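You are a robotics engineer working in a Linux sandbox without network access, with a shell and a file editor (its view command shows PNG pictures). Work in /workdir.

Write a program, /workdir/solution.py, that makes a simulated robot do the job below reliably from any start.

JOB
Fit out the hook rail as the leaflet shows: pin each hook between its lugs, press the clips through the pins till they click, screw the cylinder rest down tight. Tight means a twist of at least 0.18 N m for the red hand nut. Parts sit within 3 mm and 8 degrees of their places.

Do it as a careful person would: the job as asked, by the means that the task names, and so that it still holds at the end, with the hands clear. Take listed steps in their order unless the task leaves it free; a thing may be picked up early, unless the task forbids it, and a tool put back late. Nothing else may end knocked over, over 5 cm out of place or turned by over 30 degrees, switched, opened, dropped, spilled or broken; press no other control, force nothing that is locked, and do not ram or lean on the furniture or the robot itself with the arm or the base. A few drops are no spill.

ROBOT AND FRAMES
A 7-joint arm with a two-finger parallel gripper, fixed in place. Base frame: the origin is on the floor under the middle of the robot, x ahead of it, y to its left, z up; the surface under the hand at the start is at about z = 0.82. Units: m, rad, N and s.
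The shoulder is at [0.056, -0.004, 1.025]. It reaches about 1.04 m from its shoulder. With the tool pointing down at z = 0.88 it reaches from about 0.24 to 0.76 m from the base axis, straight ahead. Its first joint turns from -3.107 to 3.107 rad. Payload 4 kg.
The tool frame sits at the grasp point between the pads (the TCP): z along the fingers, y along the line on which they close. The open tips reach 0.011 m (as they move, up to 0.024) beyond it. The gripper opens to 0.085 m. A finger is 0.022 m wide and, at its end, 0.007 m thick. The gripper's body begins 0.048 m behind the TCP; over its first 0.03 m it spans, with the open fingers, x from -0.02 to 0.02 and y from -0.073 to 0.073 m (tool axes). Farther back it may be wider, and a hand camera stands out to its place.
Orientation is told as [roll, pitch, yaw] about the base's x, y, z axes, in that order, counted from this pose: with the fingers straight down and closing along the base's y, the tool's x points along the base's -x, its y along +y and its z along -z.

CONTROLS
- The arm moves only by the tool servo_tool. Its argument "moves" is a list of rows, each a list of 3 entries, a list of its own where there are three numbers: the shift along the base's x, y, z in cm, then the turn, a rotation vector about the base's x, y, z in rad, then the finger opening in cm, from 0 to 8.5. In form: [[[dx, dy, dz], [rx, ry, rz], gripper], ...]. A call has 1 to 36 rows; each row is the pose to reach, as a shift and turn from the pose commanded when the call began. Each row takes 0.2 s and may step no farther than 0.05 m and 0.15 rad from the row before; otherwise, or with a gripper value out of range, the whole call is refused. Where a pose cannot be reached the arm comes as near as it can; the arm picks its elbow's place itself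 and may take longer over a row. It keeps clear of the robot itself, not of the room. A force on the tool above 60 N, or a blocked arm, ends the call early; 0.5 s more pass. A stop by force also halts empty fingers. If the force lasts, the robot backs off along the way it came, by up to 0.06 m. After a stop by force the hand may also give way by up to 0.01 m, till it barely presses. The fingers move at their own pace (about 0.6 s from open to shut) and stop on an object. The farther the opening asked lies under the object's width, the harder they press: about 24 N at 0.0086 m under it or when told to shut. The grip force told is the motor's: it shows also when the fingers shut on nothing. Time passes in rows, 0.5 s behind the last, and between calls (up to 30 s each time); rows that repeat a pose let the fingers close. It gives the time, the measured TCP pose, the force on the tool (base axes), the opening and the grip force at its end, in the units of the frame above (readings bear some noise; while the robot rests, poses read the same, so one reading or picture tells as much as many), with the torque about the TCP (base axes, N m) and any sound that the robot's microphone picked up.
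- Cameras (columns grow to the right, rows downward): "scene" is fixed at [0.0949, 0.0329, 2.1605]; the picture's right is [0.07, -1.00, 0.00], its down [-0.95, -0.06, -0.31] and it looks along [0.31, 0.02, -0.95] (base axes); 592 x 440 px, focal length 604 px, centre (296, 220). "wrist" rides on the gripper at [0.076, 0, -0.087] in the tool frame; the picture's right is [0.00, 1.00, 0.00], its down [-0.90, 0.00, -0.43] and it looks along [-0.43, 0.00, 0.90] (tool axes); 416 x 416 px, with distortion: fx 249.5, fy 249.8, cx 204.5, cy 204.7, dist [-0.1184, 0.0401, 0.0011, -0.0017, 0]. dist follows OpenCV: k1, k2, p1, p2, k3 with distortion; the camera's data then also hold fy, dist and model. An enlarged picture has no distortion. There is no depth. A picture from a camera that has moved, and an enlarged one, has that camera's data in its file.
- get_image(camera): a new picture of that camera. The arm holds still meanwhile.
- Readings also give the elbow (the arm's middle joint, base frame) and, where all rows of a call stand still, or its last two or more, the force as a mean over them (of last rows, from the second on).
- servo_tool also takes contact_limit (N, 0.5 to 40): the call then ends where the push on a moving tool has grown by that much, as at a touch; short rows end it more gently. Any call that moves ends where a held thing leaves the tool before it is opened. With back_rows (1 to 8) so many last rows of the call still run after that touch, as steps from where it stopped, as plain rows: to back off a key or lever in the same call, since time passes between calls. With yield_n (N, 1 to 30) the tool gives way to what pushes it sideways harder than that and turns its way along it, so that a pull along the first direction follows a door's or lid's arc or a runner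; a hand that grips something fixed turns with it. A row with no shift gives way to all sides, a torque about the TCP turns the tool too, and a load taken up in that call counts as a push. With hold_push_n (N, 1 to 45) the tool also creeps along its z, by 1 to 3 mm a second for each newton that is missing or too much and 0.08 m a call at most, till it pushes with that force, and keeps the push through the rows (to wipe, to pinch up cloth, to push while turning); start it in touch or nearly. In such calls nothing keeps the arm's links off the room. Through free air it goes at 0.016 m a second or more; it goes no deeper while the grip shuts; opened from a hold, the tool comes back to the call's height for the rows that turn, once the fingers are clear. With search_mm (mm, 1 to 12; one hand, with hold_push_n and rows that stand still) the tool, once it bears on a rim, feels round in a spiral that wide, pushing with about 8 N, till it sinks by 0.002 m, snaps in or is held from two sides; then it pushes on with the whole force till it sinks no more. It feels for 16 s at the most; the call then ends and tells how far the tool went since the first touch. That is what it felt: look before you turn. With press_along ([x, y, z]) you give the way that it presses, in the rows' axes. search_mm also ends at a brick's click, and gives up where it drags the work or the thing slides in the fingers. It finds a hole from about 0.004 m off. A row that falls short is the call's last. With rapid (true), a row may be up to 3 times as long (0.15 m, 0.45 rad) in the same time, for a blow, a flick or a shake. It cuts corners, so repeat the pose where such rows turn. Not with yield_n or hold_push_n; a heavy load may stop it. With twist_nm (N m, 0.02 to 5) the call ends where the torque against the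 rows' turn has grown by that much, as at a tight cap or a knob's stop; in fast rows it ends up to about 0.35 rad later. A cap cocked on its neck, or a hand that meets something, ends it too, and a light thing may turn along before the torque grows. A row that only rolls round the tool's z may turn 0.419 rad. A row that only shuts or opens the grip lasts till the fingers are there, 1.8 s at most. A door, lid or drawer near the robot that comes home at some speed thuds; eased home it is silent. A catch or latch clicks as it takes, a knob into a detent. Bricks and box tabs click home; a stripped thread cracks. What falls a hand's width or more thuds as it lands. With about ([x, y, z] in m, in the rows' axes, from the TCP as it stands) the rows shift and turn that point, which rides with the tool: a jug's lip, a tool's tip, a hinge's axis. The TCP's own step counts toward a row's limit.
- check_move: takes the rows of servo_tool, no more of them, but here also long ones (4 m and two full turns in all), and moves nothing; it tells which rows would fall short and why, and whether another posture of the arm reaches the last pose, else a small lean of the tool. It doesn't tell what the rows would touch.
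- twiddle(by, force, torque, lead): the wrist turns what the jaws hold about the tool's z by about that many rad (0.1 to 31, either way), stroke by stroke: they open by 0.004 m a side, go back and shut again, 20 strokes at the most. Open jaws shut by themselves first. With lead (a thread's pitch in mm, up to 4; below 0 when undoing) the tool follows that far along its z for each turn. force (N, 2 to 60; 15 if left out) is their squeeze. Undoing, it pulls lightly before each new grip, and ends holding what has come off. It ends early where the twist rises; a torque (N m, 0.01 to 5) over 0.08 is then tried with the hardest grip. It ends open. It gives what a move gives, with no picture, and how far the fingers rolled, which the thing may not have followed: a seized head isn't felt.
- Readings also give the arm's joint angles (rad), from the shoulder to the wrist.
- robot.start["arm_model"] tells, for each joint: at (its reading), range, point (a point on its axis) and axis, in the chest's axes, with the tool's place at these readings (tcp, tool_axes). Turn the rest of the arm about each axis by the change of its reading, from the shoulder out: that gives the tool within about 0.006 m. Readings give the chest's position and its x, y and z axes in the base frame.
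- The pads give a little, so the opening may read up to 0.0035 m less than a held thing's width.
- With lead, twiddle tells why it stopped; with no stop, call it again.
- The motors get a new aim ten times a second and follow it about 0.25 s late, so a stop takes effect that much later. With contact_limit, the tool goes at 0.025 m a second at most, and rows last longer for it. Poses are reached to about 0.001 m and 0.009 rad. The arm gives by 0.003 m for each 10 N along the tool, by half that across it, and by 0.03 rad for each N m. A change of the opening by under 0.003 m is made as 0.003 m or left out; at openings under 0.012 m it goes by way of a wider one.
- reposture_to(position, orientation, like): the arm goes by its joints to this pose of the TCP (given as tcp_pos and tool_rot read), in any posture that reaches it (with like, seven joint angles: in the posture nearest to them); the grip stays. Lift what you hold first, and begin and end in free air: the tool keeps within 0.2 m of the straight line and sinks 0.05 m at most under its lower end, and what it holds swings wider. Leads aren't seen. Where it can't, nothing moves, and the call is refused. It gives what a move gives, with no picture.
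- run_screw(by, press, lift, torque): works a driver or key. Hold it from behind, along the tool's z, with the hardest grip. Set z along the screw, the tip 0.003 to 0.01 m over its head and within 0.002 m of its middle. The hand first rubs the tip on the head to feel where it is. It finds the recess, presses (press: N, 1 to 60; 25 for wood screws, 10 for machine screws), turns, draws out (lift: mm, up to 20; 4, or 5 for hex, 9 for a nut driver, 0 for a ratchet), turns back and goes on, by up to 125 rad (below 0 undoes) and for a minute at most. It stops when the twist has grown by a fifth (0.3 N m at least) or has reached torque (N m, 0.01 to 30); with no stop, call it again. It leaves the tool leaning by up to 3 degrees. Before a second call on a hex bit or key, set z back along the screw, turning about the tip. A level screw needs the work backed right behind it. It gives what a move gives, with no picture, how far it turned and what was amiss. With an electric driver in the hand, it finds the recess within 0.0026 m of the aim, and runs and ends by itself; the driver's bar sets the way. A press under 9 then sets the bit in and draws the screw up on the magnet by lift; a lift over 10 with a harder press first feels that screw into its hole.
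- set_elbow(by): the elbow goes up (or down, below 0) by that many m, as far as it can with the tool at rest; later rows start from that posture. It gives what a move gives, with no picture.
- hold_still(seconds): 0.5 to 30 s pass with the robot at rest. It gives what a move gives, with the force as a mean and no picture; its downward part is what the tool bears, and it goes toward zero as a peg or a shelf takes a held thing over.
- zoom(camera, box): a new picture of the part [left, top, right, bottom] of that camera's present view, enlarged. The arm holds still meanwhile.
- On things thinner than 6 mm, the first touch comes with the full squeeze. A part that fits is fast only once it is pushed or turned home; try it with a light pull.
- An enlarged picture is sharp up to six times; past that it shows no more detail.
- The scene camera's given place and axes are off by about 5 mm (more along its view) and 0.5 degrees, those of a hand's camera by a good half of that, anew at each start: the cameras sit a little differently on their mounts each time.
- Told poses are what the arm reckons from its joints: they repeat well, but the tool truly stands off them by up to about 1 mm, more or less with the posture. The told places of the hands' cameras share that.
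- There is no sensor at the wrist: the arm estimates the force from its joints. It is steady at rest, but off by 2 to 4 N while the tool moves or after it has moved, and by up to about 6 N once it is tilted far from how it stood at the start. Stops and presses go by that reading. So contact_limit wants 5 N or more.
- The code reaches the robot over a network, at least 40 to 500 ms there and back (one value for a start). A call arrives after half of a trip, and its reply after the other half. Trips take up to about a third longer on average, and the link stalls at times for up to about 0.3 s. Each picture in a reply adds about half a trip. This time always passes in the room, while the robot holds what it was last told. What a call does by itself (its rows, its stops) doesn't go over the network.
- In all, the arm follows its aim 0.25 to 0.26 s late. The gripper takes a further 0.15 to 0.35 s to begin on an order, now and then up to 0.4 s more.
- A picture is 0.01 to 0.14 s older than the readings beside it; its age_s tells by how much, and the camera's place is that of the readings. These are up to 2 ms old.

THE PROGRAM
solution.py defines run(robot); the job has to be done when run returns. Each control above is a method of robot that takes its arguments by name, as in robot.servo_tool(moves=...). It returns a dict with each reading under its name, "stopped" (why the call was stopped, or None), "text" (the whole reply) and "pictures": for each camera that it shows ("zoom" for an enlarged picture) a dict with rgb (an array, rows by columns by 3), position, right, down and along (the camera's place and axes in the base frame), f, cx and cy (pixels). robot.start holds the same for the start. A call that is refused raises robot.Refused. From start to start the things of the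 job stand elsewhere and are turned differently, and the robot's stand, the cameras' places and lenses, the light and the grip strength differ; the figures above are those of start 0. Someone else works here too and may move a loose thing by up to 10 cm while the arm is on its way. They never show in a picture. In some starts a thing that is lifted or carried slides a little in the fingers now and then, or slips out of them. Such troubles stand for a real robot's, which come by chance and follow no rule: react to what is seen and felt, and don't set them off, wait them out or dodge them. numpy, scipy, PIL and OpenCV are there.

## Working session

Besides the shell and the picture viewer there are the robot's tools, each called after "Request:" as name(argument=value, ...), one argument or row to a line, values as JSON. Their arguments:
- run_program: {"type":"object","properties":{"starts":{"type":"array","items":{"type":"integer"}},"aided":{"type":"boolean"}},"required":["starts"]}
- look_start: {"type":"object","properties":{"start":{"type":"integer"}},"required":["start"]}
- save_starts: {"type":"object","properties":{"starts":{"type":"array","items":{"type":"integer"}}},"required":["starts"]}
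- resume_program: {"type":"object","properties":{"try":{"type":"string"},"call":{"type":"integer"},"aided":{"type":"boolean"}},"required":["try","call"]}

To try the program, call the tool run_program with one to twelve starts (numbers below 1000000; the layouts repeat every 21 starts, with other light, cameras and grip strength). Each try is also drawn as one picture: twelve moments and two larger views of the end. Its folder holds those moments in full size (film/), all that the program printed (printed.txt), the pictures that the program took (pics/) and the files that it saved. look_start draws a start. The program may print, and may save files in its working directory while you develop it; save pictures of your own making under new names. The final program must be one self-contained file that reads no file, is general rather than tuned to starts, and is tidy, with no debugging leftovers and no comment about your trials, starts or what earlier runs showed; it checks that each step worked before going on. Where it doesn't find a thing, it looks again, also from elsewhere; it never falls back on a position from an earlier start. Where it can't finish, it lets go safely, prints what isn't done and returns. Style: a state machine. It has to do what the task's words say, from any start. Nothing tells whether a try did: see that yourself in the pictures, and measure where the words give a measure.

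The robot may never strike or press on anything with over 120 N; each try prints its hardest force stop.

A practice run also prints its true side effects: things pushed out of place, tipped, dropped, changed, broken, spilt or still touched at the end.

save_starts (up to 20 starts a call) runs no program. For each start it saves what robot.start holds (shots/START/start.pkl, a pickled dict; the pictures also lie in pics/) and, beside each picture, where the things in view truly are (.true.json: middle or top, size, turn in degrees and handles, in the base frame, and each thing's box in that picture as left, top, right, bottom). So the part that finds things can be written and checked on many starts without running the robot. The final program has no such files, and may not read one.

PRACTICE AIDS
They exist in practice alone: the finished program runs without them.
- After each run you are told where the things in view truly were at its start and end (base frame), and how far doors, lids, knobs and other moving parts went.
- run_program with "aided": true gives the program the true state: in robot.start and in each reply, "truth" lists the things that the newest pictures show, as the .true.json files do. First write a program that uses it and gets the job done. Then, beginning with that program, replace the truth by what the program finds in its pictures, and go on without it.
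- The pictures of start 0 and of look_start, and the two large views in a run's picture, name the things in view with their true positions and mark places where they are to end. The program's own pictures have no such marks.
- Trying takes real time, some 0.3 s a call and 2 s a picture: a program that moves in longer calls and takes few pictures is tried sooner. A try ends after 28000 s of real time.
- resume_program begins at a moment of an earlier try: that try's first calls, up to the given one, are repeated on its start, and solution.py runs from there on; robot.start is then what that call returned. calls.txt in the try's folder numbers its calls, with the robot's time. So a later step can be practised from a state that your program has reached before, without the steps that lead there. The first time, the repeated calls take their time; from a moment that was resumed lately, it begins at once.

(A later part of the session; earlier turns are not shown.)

```bash
cd /workdir; ls; ls dev tmp runs | head -100; wc -l dev/*.py; cat dev/mk.sh; cat dev/res.sh; cat tmp/x.py
```

```text
dev
pics
runs
shots
solution.py
start0
tmp
dev:
a_core.py
b_models.py
ba.py
ba2.py
ba3.py
c_arm.py
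calib.py
d_find.py
dbg.py
e1.py
e2.py
e3.py
e_place.py
f_job.py
lib0.py
mk.sh
res.sh
tools.py
x1.py
x2.py
x3.py

runs:
002_start1
003_start5
004_start0
005_start0
006_start0
007_start0
008_start0
009_start1
009_start11
009_start14
009_start15
009_start17
009_start18
009_start2
009_start3
009_start4
009_start5
009_start6
009_start8
010_start0
011_start0
012_start0
013_start8
014_start8
015_start0
016_start0
017_start0
018_start0
019_start0
020_start0
021_start0
022_start0
023_start0
024_start0
025_start0
025_start8
026_start0
026_start8
027_start1
027_start2
027_start3
027_start4
027_start5
027_start8

tmp:
a.png
b.png
ba.pkl
d0.pkl
d1.pkl
ed.py
h.py
lg.sh
m_scene_0.png
m_scene_12.png
m_scene_18.png
m_scene_6.png
m_wrist_0.png
m_wrist_12.png
mont.py
off.py
plan0.py
rails.pkl
show.py
sv.py
sv2.py
t.py
t1.py
t2.py
t3.py
t4.py
t5.py
t6.py
tile.py
tri.py
   328 dev/a_core.py
   155 dev/b_models.py
    61 dev/ba.py
    32 dev/ba2.py
    16 dev/ba3.py
   188 dev/c_arm.py
    85 dev/calib.py
   133 dev/d_find.py
   100 dev/dbg.py
    12 dev/e1.py
    32 dev/e2.py
    36 dev/e3.py
   341 dev/e_place.py
   444 dev/f_job.py
    74 dev/lib0.py
    25 dev/tools.py
    14 dev/x1.py
    19 dev/x2.py
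    14 dev/x3.py
  2109 total
#!/bin/sh
cd /workdir; cat dev/a_core.py dev/b_models.py dev/c_arm.py dev/d_find.py dev/e_place.py $(ls dev/f_job.py 2>/dev/null) "$@" > solution.py; python3 -c "import ast;ast.parse(open('solution.py').read())"
#!/bin/sh
# res.sh RUNPREFIX CALL [extra files]
cd /workdir; d=$(ls -d /workdir/runs/$1* | tail -1); echo "RESUME=('$d',$2)" > tmp/res.py; shift; shift; dev/mk.sh dev/dbg.py tmp/res.py "$@"; echo $d
def EXPERIMENT(j):
    goal,tool=j.goal,inv(j.hold); start=goal.before(goal.run)@tool
    def st(m): print(m,(offset(goal.pose,j.pose@j.hold)/U).round(1),'F',(j.force@goal.pose[:3,:3]).round(1),round(j.opening,1),round(j.reading['t']))
    j.creep(start,6,4); j.aim(start,goal.way,apply(j.hold,j.step.lead),0.3)
    side=goal.pose[:3,1]
    for k,(dy,dz) in enumerate([(0,0),(-1,-0.5),(1,-0.5),(0,-1.5),(0,1.5),(-1,-0.5),(1,-0.5),(0,-1.5)]):
        s=shift(*(side*dy*MM+Z*dz*MM))@start
        j.aim(s,goal.way,apply(j.hold,j.step.lead),0.3)
        t=j.creep(shift(*(goal.way*(goal.short(j.pose@j.hold)-12*MM)))@j.pose,8); st(f'{dy} {dz} touch {t}')
        if t:
            if k<5:
                base=j.pose; ring=[shift(*(goal.way*min(1+i*.7,7)*MM+(side*np.cos(i*.8)+Z*np.sin(i*.8))*min(.5+.15*i,2.2)*MM))@base for i in range(24)]
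                r=j.follow(ring); st(f'   wiggle {r}')
            else:
                r=j.call('servo_tool',moves=[[[0,0,0],[0,0,0],0]]*3,hold_push_n=10,search_mm=2,press_along=goal.way.tolist()); st(f'   search {r}'); print('    ',[l for l in j.reading['text'].split('\n') if 'search' in l or 'touch' in l][:2])
            j.ease()
        j.creep(start,25,3); j.see_hold(); tool=inv(j.hold); start=goal.before(goal.run)@tool
```

```bash
cd /workdir; cat dev/f_job.py
```

```text
# ---------------------------------------------------------------- ways to take a part and to set it down

STEEPEST = 62 * DEG


class Grasp:
    """The tool's pose in a part's frame, with the pads on both sides of a point (mm, degrees).

    Without spin the pads close along y and the camera is toward -x; a lean below zero tips the hand toward
    its camera. side shifts the pads toward the camera, and depth is how far their tips pass the point.
    """

    def __init__(self, point, width, cost, spin=0, roll=0, lean=0, side=0, depth=8):
        R = Rotation.from_euler("ZXY", (spin, roll, lean), degrees=True).as_rotvec()
        self.tool = mm(*point) @ turn(R) @ DOWN @ mm(side, 0, depth - reach_of_tips(width))
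        self.point, self.width, self.cost = np.array(point) * MM, width, cost


def corner_grasps(point, width, depths, leans=(-55, -45, -35, 35, 45, 55), spins=(0, 180), rolls=(0,)):
    """Slanting grasps with the corners of the pads, by which a part that has fallen over is set up again."""
    return [Grasp(point, width, 3 + (max(depths) - depth) / 2, spin, roll, lean, side * (11 - depth), depth)
            for spin, roll, lean, side, depth in product(spins, rolls, leans, (-1, 1), depths)]


def hook_grasps(point, depth, edgewise):
    grasps = [Grasp(point, 12, 0.7 * (spin > 0) + abs(lean) / 40, spin, lean=lean, depth=depth)
              for spin, lean in product((-90, 90), (0, -12, 12, -25, 25, -40, 40))]
    return grasps + [g for spot, width in (edgewise, ((0, 0, 0), 26)) for g in corner_grasps(spot, width, (2, 3, 4.5))]


def pin_grasps():
    """By the head, to push it in; by the shank, to stand it on its head and lay it down the right way up."""
    grasps = [Grasp((-HEAD_LENGTH / 2, 0, 0), 2 * HEAD_RADIUS, 0.6 * (way < 0) + abs(side - 8) / 10 + (6 - depth) / 2,
                    90 - 90 * way, roll * way, lean * way, side * way, depth)
              for roll, way, lean, side, depth in product((0, -5, 5, -10, 10, -14, 14, -20, 20, -30, 30), (1, -1),
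                                                          (0, -3, -6, -12, -20, -30), (8, 10, 3), (6, 4.5, 3, 2))]
    shank, rolls = ((19, 0, 0), 2 * SHANK_RADIUS), range(0, 360, 15)
    return (grasps + corner_grasps(*shank, (3.2, 4.5), (35, 45, 55), (0,), rolls)
            + corner_grasps(*shank, (3.2, 4.5), (-35, -45, -55), (180,), rolls)
            + [Grasp(*shank, 3, spin, roll, 0, 0, 3.5) for spin, roll in product((0, 180), rolls)])


def clip_grasps():
    """The pads reach well down the straight leg, which keeps the clip upright while it is pressed."""
    return [Grasp((0, 9.45, 37.8), 21.3, 0.7 * (way > 0) + abs(lean - 10) / 25 + (15 - depth) / 2,
                  90 - 90 * way, 0, lean * way, -side * way, depth)
            for way, lean, (depth, side) in product((1, -1), (10, 7, 15, 22, 30), ((15, 8), (13, 8), (11, 7), (8, 3)))]


def rest_grasps():
    return [Grasp(apply(shift(y=-182.4) @ turn(Z * a * DEG), (0, 148.5, 12)), 3.2, abs(a) / 12 + abs(lean) / 30, a + spin, lean=lean, depth=depth)
            for a, spin, (lean, depth) in product((0, -9.5, 9.5, -17, 17), (0, 180), ((0, 6.5), (-15, 3.5), (15, 3.5), (-30, 2), (30, 2)))]


def nut_grasps():
    grasps = [Grasp((0, 0, 14), 26.5, abs(lean) / 30, spin + (180 if roll else 0), roll, lean, depth=5.5)
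              for spin, roll, lean in product(range(0, 360, 60), (0, 180), (0, -15, 15, -30, 30, -45, 45, -60, 60, -90, 90))]
    return grasps


class Goal:
    """A pose for a part, reached along `way` over the last `run` mm; the hand may slant by `slant` at most.

    A seat on the rail costs nothing; a place on the table costs the more, the more regrasps are still to come.
    """

    def __init__(self, pose, run, way=-Z, cost=0.0, slant=STEEPEST):
        self.pose, self.run, self.way, self.cost, self.slant = pose, run * MM, way, cost, slant
        self.final = cost == 0
        self.leads_on = True if self.final else None

    def short(self, pose):
        """How far a pose lies before the goal, along the way."""
        return (self.pose[:3, 3] - pose[:3, 3]) @ self.way

    def before(self, distance):
        return shift(*(-distance * self.way)) @ self.pose


class Step:
    """A step of the leaflet: a part, its seat on the rail, and the point of the part that goes in first."""

    def __init__(self, part, seat, run, grasps, lead=(0, 0, 0), way=-Z):
        self.part, self.seat, self.run, self.way = part, seat, run, way
        self.grasps, self.lead = grasps, np.array(lead) * MM
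        self.fast = False


def slant_of(T):
    return angle_between(T[:3, 2], -Z)


# ---------------------------------------------------------------- the job

BACK_OFF = 40
TIGHT = 0.3
PATIENCE = 14


class Job(Workplace):
    """The state machine. Each state is a method that returns the next one, or raises Trouble."""

    def __init__(self, robot):
        super().__init__(robot)
        hooks = [hook_grasps((0, -8, 68), 18, ((0, -13, 52), 35.9)), hook_grasps((0, -5, 37), 11, ((0, -26, 57), 4))]
        pins, clips, self.steps = pin_grasps(), clip_grasps(), []
        for k, side in enumerate((-1, 1)):
            pin = mm(side * (LUG_CENTRE + LUG_OUTER + 0.5), 0, PIN_LEVEL - 0.3) @ turn(Z * np.pi * k)
            self.steps += [Step(self.hooks[k], mm(side * LUG_CENTRE, -0.7, PIN_LEVEL), 32, hooks[k], (0, 0, -13)),
                           Step(self.pins[k], pin, PIN_LENGTH + 4, pins, (PIN_LENGTH, 0, 0), X),
                           Step(self.clips[k], pin @ mm(CROSS_HOLE, 0, -12), 22, clips)]
        self.steps += [Step(self.rest, mm(z=RAIL_TOP), 21, rest_grasps()),
                       Step(self.nut, mm(z=RAIL_TOP + REST_THICKNESS), 18, nut_grasps())]
        self.step = self.grasp = self.goal = self.back = None
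        self.goals, self.gap = [], 85
        self.attempts = self.setbacks = 0
        self.surveyed = False

    @property
    def part(self):
        return self.step.part

    def run(self):
        state = self.survey
        while state:
            try:
                state = state()
            except Trouble as trouble:
                print(f"Trouble: {trouble}.")
                self.attempts, self.setbacks = self.attempts + 1, self.setbacks + 1
                state = self.recover if self.attempts < PATIENCE + 4 else None
        undone = [step.part.name for step in self.steps if not step.part.fitted]
        print(f"Not done: {', '.join(undone)}." if undone else "The hook rail is fitted out.")

    # ------------------------------------------------------------ planning

    def seat(self, step):
        """Where the part of a step belongs; a clip belongs in its pin as that really lies."""
        seat = self.rail.pose @ step.seat
        if step.part in self.clips:
            seat[:2, 3] = apply(self.pins[self.clips.index(step.part)].pose, np.array([CROSS_HOLE, 0, 3]) * MM)[:2]
        return Goal(seat, step.run, seat[:3, :3] @ step.way)

    def engaged(self):
        """Whether the part is on its way into its seat, so that it can only go on or back."""
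        seat, pose = self.seat(self.step), self.part.pose
        short = seat.short(pose)
        return (self.part in [*self.pins, *self.clips, self.nut] and short < seat.run - 5 * MM
                and np.linalg.norm(apply(pose, self.step.lead) - apply(seat.before(short), self.step.lead)) < 3.5 * MM
                and angle_between(pose[:3, :3] @ self.step.way, seat.way) < 15 * DEG)

    def seated(self, step):
        miss = offset(self.seat(step).pose, step.part.pose)
        turned = angle_between(step.part.pose[:3, 2], Z) if step.part is self.nut else np.linalg.norm(miss[3:])
        return np.linalg.norm(miss[:3]) < 2.2 * MM and turned < 6.5 * DEG

    def free_spot(self):
        """A place on the table before the rail that has room round it and is easy to reach."""
        obstacles = Obstacles(self.around(self.part))
        spots = [placed(*(self.rail.pose @ mm(x, y))[:2, 3], TABLE, 0) for x in range(-280, 281, 40) for y in (-110, -150, -190)]
        return max(spots, key=lambda T: obstacles.clearance(NUT, T, 0, 0.11) - abs(np.linalg.norm(T[:2, 3]) - 0.5) / 2
                   - np.linalg.norm(T[:3, 3] - self.part.centre) / 20)

    def list_goals(self):
        """Where the part may go next, cheapest first: its seat, or the table, to be taken anew from there."""
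        part, model, spot, goals = self.part, self.part.shape.model, self.free_spot(), [self.seat(self.step)]
        if part is self.nut:
            goals = [Goal(goals[0].pose @ turn(Z * a * DEG), self.step.run, slant=6 * DEG) for a in range(0, 360, 15)]
        for k, lie in enumerate([*part.rests, part.pose], 1):
            lie = shift(*-apply(lie, model.centre)[:2], -apply(lie, model.points)[:, 2].min()) @ lie
            goals += [Goal(spot @ turn(Z * a * DEG) @ lie, 10, cost=10 * k) for a in range(0, 360, 30)]
        return goals

    def effort(self, obstacles, T, width, end):
        """The cost of working at a tool pose, and the opening with which to come and go; None if it cannot be done.

        The hand comes or goes with open fingers along its own z, and with shut ones to the pose `end`.
        """
        back = T @ mm(z=-BACK_OFF)
        room = obstacles.clearance(hand_shape(round(width)), T)
        if room < 0.8 * MM:
            return None
        strain = max(self.kinematics.strain(P) for P in (T, back, end, shift(z=15 * MM) @ end))
        if strain >= 1:
            return None
        room = min([room] + [obstacles.clearance(hand_shape(round(width)), P) for P in between(T, end, 10 * MM)])
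        for gap in (width + 12, width + 7):
            free = min(room, *(obstacles.clearance(hand_shape(round(gap)), P) for P in [T, *between(T, back, 10 * MM)]))
            if free > (1.5 if gap > width + 10 else 0.8) * MM:
                return strain + (slant_of(T) / (40 * DEG)) ** 2 + 0.5 * max(2.5 - free / MM, 0) + 0.3 * (gap < width + 10), gap
        return None

    def best_goal(self, goals, hold, width, limit=np.inf):
        """The cheapest goal under a limit for a part that is held so: (cost, goal, opening), or None."""
        obstacles, best, tool = Obstacles(self.around(self.part)), None, inv(hold)
        for goal in goals:
            if goal.cost >= limit:
                break
            if goal.leads_on is False or slant_of(goal.pose @ tool) > goal.slant:
                continue
            effort = self.effort(obstacles, goal.pose @ tool, width, goal.before(goal.run) @ tool)
            if effort and goal.cost + effort[0] < limit:
                if goal.leads_on is None:
                    goal.leads_on = bool(self.best_grasp(goal.pose, [g for g in self.goals if g.cost < goal.cost], True))
                if goal.leads_on:
                    limit = goal.cost + effort[0]
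                    best = limit, goal, effort[1]
        return best

    def best_grasp(self, pose, goals, any_will_do=False, out=25 * MM * Z):
        """The cheapest grasp that takes the part from a pose to one of the goals: (grasp, opening), or None."""
        obstacles, best, limit = Obstacles(self.around(self.part)), None, np.inf
        options = [(slant_of(pose @ grasp.tool), grasp) for grasp in self.step.grasps]
        options = [(grasp.cost + (slant / (40 * DEG)) ** 2, grasp) for slant, grasp in options if slant < STEEPEST]
        for least, grasp in sorted(options, key=lambda option: option[0]):
            if least >= limit or (best and any_will_do):
                break
            T = pose @ grasp.tool
            effort = self.effort(obstacles, T, grasp.width, shift(*out) @ T)
            onward = effort and self.best_goal(goals, inv(grasp.tool), grasp.width, limit - grasp.cost - effort[0])
            if onward:
                best, limit = (grasp, effort[1]), grasp.cost + effort[0] + onward[0]
        return best

    def way_up(self):
        """Tool poses that lift the held part, after drawing it from under the rail if need be."""
        obstacles, low = Obstacles(self.around(self.part.holder)), shift(z=8 * MM) @ self.pose
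        least = min(self.room(obstacles, low) - 1 * MM, 3 * MM)
        for distance, a in product((0, 15, 30, 45, 60), np.arange(12) * 30 * DEG):
            aside = mm(distance * np.cos(a), distance * np.sin(a)) @ low
            poses = between(low, aside, 8 * MM) + between(aside, shift(z=0.07) @ aside, 8 * MM)
            if all(self.room(obstacles, T) > least for T in poses) and self.kinematics.strain(aside) < 1:
                return [low, aside, shift(z=18 * MM) @ aside] if distance else [shift(z=18 * MM) @ low]
        return [shift(z=18 * MM) @ low]

    # ------------------------------------------------------------ small moves and looks

    def creep(self, end, limit, step=1.5):
        """Moves the tool slowly to a pose; tells whether a touch of `limit` N stopped it."""
        stopped = self.follow(between(self.pose, end, step * MM, 0.03), contact_limit=limit)
        if stopped and "as much as was asked" not in stopped:
            raise Trouble(f"the arm stopped ({stopped})")
        return bool(stopped)

    def see_hold(self):
        """Measures how the part sits in the fingers; it may have slid down or swung between the pads."""
        model, pads = self.part.shape.model, shift(*apply(self.hold, self.grasp.point))
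        view = self.view(apply(self.pose @ self.hold, model.centre), model.radius + 16 * MM)
        others = self.solids(self.pose[:3, 3], self.part)
        down = pads @ turn(Y * np.arctan2(-view.tool[2, 0], -view.tool[2, 2]))
        slid = [(down @ mm(z=way) @ turn(Y * swing * DEG) @ inv(down) @ self.hold, spread(1.2, 0.7, 3, 2, 7, 2))
                for way, swing in product((1, 6, 11, 16, 21), (0, -18, 18))]
        fits = [Fit([view], model, view.tool @ hold, covariance(sigma, inv(hold) @ down), others, 60)
                for hold, sigma in [(self.hold, spread(0.7, 0.7, 0.7, 2, 2, 1.5)), *slid]]
        fit = max(fits, key=lambda f: (f.count > 40) * (f.quality + 0.04 * (f is fits[0])))
        if fit.quality < SEEN + 0.1:
            raise Trouble(f"the {self.part.name} was not made out in the fingers")
        self.hold = inv(view.tool) @ fit.pose

    def choose_goal(self, goals):
        """Takes the best of the goals for the part as it is held; tells whether any would do."""
        best = self.best_goal(goals, self.hold, self.grasp.width)
        if best:
            _, self.goal, self.gap = best
        return bool(best)

    def let_go(self):
        """Opens the fingers a little and draws the hand back."""
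        self.ease()
        if self.held:
            self.held.pose, self.held = self.pose @ self.hold, None
        self.back = self.pose @ mm(z=-BACK_OFF)
        self.grip(self.gap)
        self.move(self.back, 8 * MM)
        self.back = None

    # ------------------------------------------------------------ the states

    def survey(self):
        """Finds the rail, sets the camera right against it, and takes a first look at the loose things."""
        scene, base = View(self.robot.start["pictures"]["scene"]), self.kinematics.shoulder
        middle = self.kinematics.bearing(scene.on_level(scene.size / 2, TABLE))
        self.move(shift(z=max(1.2 - self.pose[2, 3], 0.01)) @ self.pose)
        for bearing in middle + np.array([0, 25, -25, 50, -50]) * DEG:
            spot = np.r_[base[:2] + 0.54 * np.array([np.cos(bearing), np.sin(bearing)]), TABLE]
            self.reposture(looking_at(spot, bearing, 0, 0.5, 0))
            pads = self.see_pads()
            if self.see_rail(self.view(spot, 1)):
                break
        else:
            raise Trouble("the rail was not found")
        self.measure_rail(pads)
        for spot in self.stations()[:3]:
            view = self.look_down_on(spot)
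            if view:
                self.review(view)
        near, far = sorted(self.steps[1:5:3], key=lambda step: np.linalg.norm((self.rail.pose @ step.seat)[:2, 3]))
        if self.at_home(near.part) and not self.at_home(far.part):
            near.part.pose, far.part.pose = far.part.pose, near.part.pose
        self.surveyed = True
        return self.choose

    def choose(self):
        """Takes up the first step of the leaflet that is not done."""
        self.step = next((step for step in self.steps if not step.part.fitted), None)
        self.attempts = 0
        return self.find if self.step else self.finish

    def find(self):
        self.locate(self.part)
        return self.judge

    def check(self):
        """Looks at the part where it was let go."""
        return self.judge if self.inspect(self.part) else self.find

    def judge(self):
        self.part.fitted = self.seated(self.step) and (self.step.fast or self.part not in [*self.clips, self.nut])
        return self.choose if self.part.fitted else self.pick if self.attempts < PATIENCE else self.finish

    def pick(self):
        part, seat, engaged = self.part, self.seat(self.step), self.engaged()
        threaded = engaged and part is self.nut
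        out = 0 * Z if threaded else (seat.short(part.pose) - seat.run) * seat.way if engaged else 25 * MM * Z
        self.goals = self.list_goals()
        best = self.best_grasp(part.pose, self.goals, out=out)
        if best is None:
            raise Trouble(f"there is no way to take the {part.name}")
        self.grasp, self.gap = best
        self.grip(self.gap)
        self.travel(part.pose @ self.grasp.tool @ mm(z=-BACK_OFF))
        if not self.still_there(part):
            raise Trouble(f"the {part.name} is no longer where it was")
        T, self.back = part.pose @ self.grasp.tool, self.pose
        self.aim(T @ mm(z=-BACK_OFF + 5), T[:3, 2], np.zeros(3), 0.55)
        if self.creep(T, 8, 3):
            raise Trouble(f"the fingers met something on their way to the {part.name}")
        self.grip(0)
        if not -4 < self.opening - self.grasp.width < 2.5:
            raise Trouble(f"the fingers did not close on the {part.name} as they should")
        self.held, self.hold, self.back = part, inv(self.pose) @ part.pose, None
        self.attempts, self.setbacks = self.attempts + 1, 0
        if threaded:
            return self.tighten
        for T in [shift(*out) @ self.pose] if engaged else self.way_up():
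            if self.creep(T, 15, 4):
                self.let_go()
                raise Trouble(f"the {part.name} is caught on something")
        return self.carry

    def carry(self):
        """Brings the part before its goal, and makes sure there how it is held."""
        self.see_hold()
        for _ in range(4):
            if not self.choose_goal([g for g in self.goals if not g.final or self.setbacks < 3]):
                raise Trouble(f"there is no way to set the {self.part.name} down as it is held")
            before = shift(z=8 * MM) @ self.goal.before(self.goal.run)
            self.travel(before @ inv(self.hold))
            self.see_hold()
            if np.linalg.norm(offset(before, self.pose @ self.hold) / spread(4, 4, 4, 6, 6, 6)) < 1 and self.choose_goal([self.goal]):
                return self.set_down
        raise Trouble(f"the {self.part.name} keeps shifting in the fingers")

    def set_down(self):
        """Lines the part up and slides it along the way into its goal, by feel."""
        goal, tool = self.goal, inv(self.hold)
        start, self.back = goal.before(goal.run) @ tool, self.pose
        if self.creep(start, 6, 4):
            raise Trouble(f"the {self.part.name} met something before its place")
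        self.aim(start, goal.way, apply(self.hold, self.step.lead), 0.3)
        beyond, limit = (6, 10) if goal.final and self.part in self.pins else (6, 5) if self.part in self.hooks else (3.5, 5)
        self.creep(shift(*(goal.way * (goal.short(self.pose @ self.hold) + beyond * MM))) @ self.pose, limit)
        short = goal.short(self.pose @ self.hold)
        if goal.final and short > (10 if self.part is self.nut else 5 if self.part in self.hooks else 3) * MM:
            self.ease()
            self.creep(start, 25, 3)
            raise Trouble(f"the {self.part.name} stuck {short / MM:.0f} mm before its seat")
        self.back = None
        if goal.final and self.part in [*self.clips, self.nut]:
            return self.tighten if self.part is self.nut else self.press
        self.let_go()
        return self.check

    def press(self):
        """Presses the clip ever harder until it clicks, or slides too far in the fingers."""
        self.heard, level = "", self.pose[2, 3]
        while not self.heard and level - self.pose[2, 3] < 5 * MM and self.force[2] < 25:
            depth = np.clip((11 - self.force[2]) * 0.8, 2, 8)
            if self.follow(between(self.pose, mm(z=-depth) @ self.pose, 2 * MM)):
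                break
        self.step.fast = "snap" in self.heard or "click" in self.heard
        self.let_go()
        return self.check

    def tighten(self):
        """Runs the nut down its thread until the twist says that it is tight."""
        self.held.pose, self.held = self.pose @ self.hold, None
        for _ in range(6):
            stopped = self.call("twiddle", by=12.5, force=20, torque=TIGHT, lead=1.25)
            self.order = self.opening
            if stopped:
                break
        self.nut.pose, self.step.fast = self.pose @ self.hold, "torque asked for" in (stopped or "")
        self.let_go()
        return self.check

    def recover(self):
        """Gets the hand free after a trouble, and goes on from what it then holds."""
        if self.held and self.opening < max(self.grasp.width - 5, 0.7):
            self.held.pose, self.held = self.pose @ self.hold, None
            self.part.lose()
        if not self.held and self.order < self.gap:
            self.grip(self.gap)
        if self.back is not None:
            back, self.back = self.back, None
            self.move(back, 8 * MM)
        if self.held:
            return self.carry if self.setbacks < 5 and self.attempts < PATIENCE else self.put_aside
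        if self.attempts >= PATIENCE:
            return self.finish
        return self.find if self.step else self.choose if self.surveyed else self.survey

    def put_aside(self):
        """Lowers the part, just as it is held, on to a free spot of the table, or else on to what is below."""
        lowest = apply(self.pose @ self.hold, self.part.shape.model.points)[:, 2].min()
        above = shift(*(self.free_spot()[:3, 3] - [*self.pose[:2, 3], lowest - 0.04])) @ self.pose
        legs = self.route(above)
        if legs:
            self.travel(above, legs)
        self.creep(shift(z=TABLE - self.pose[2, 3]) @ self.pose, 6, 3)
        self.let_go()
        return self.check

    def finish(self):
        """Takes the hand clear of the work."""
        if self.surveyed:
            self.look_down_on(self.rail.pose[:3, 3])
        return None


def run(robot):
    Job(robot).run()
```

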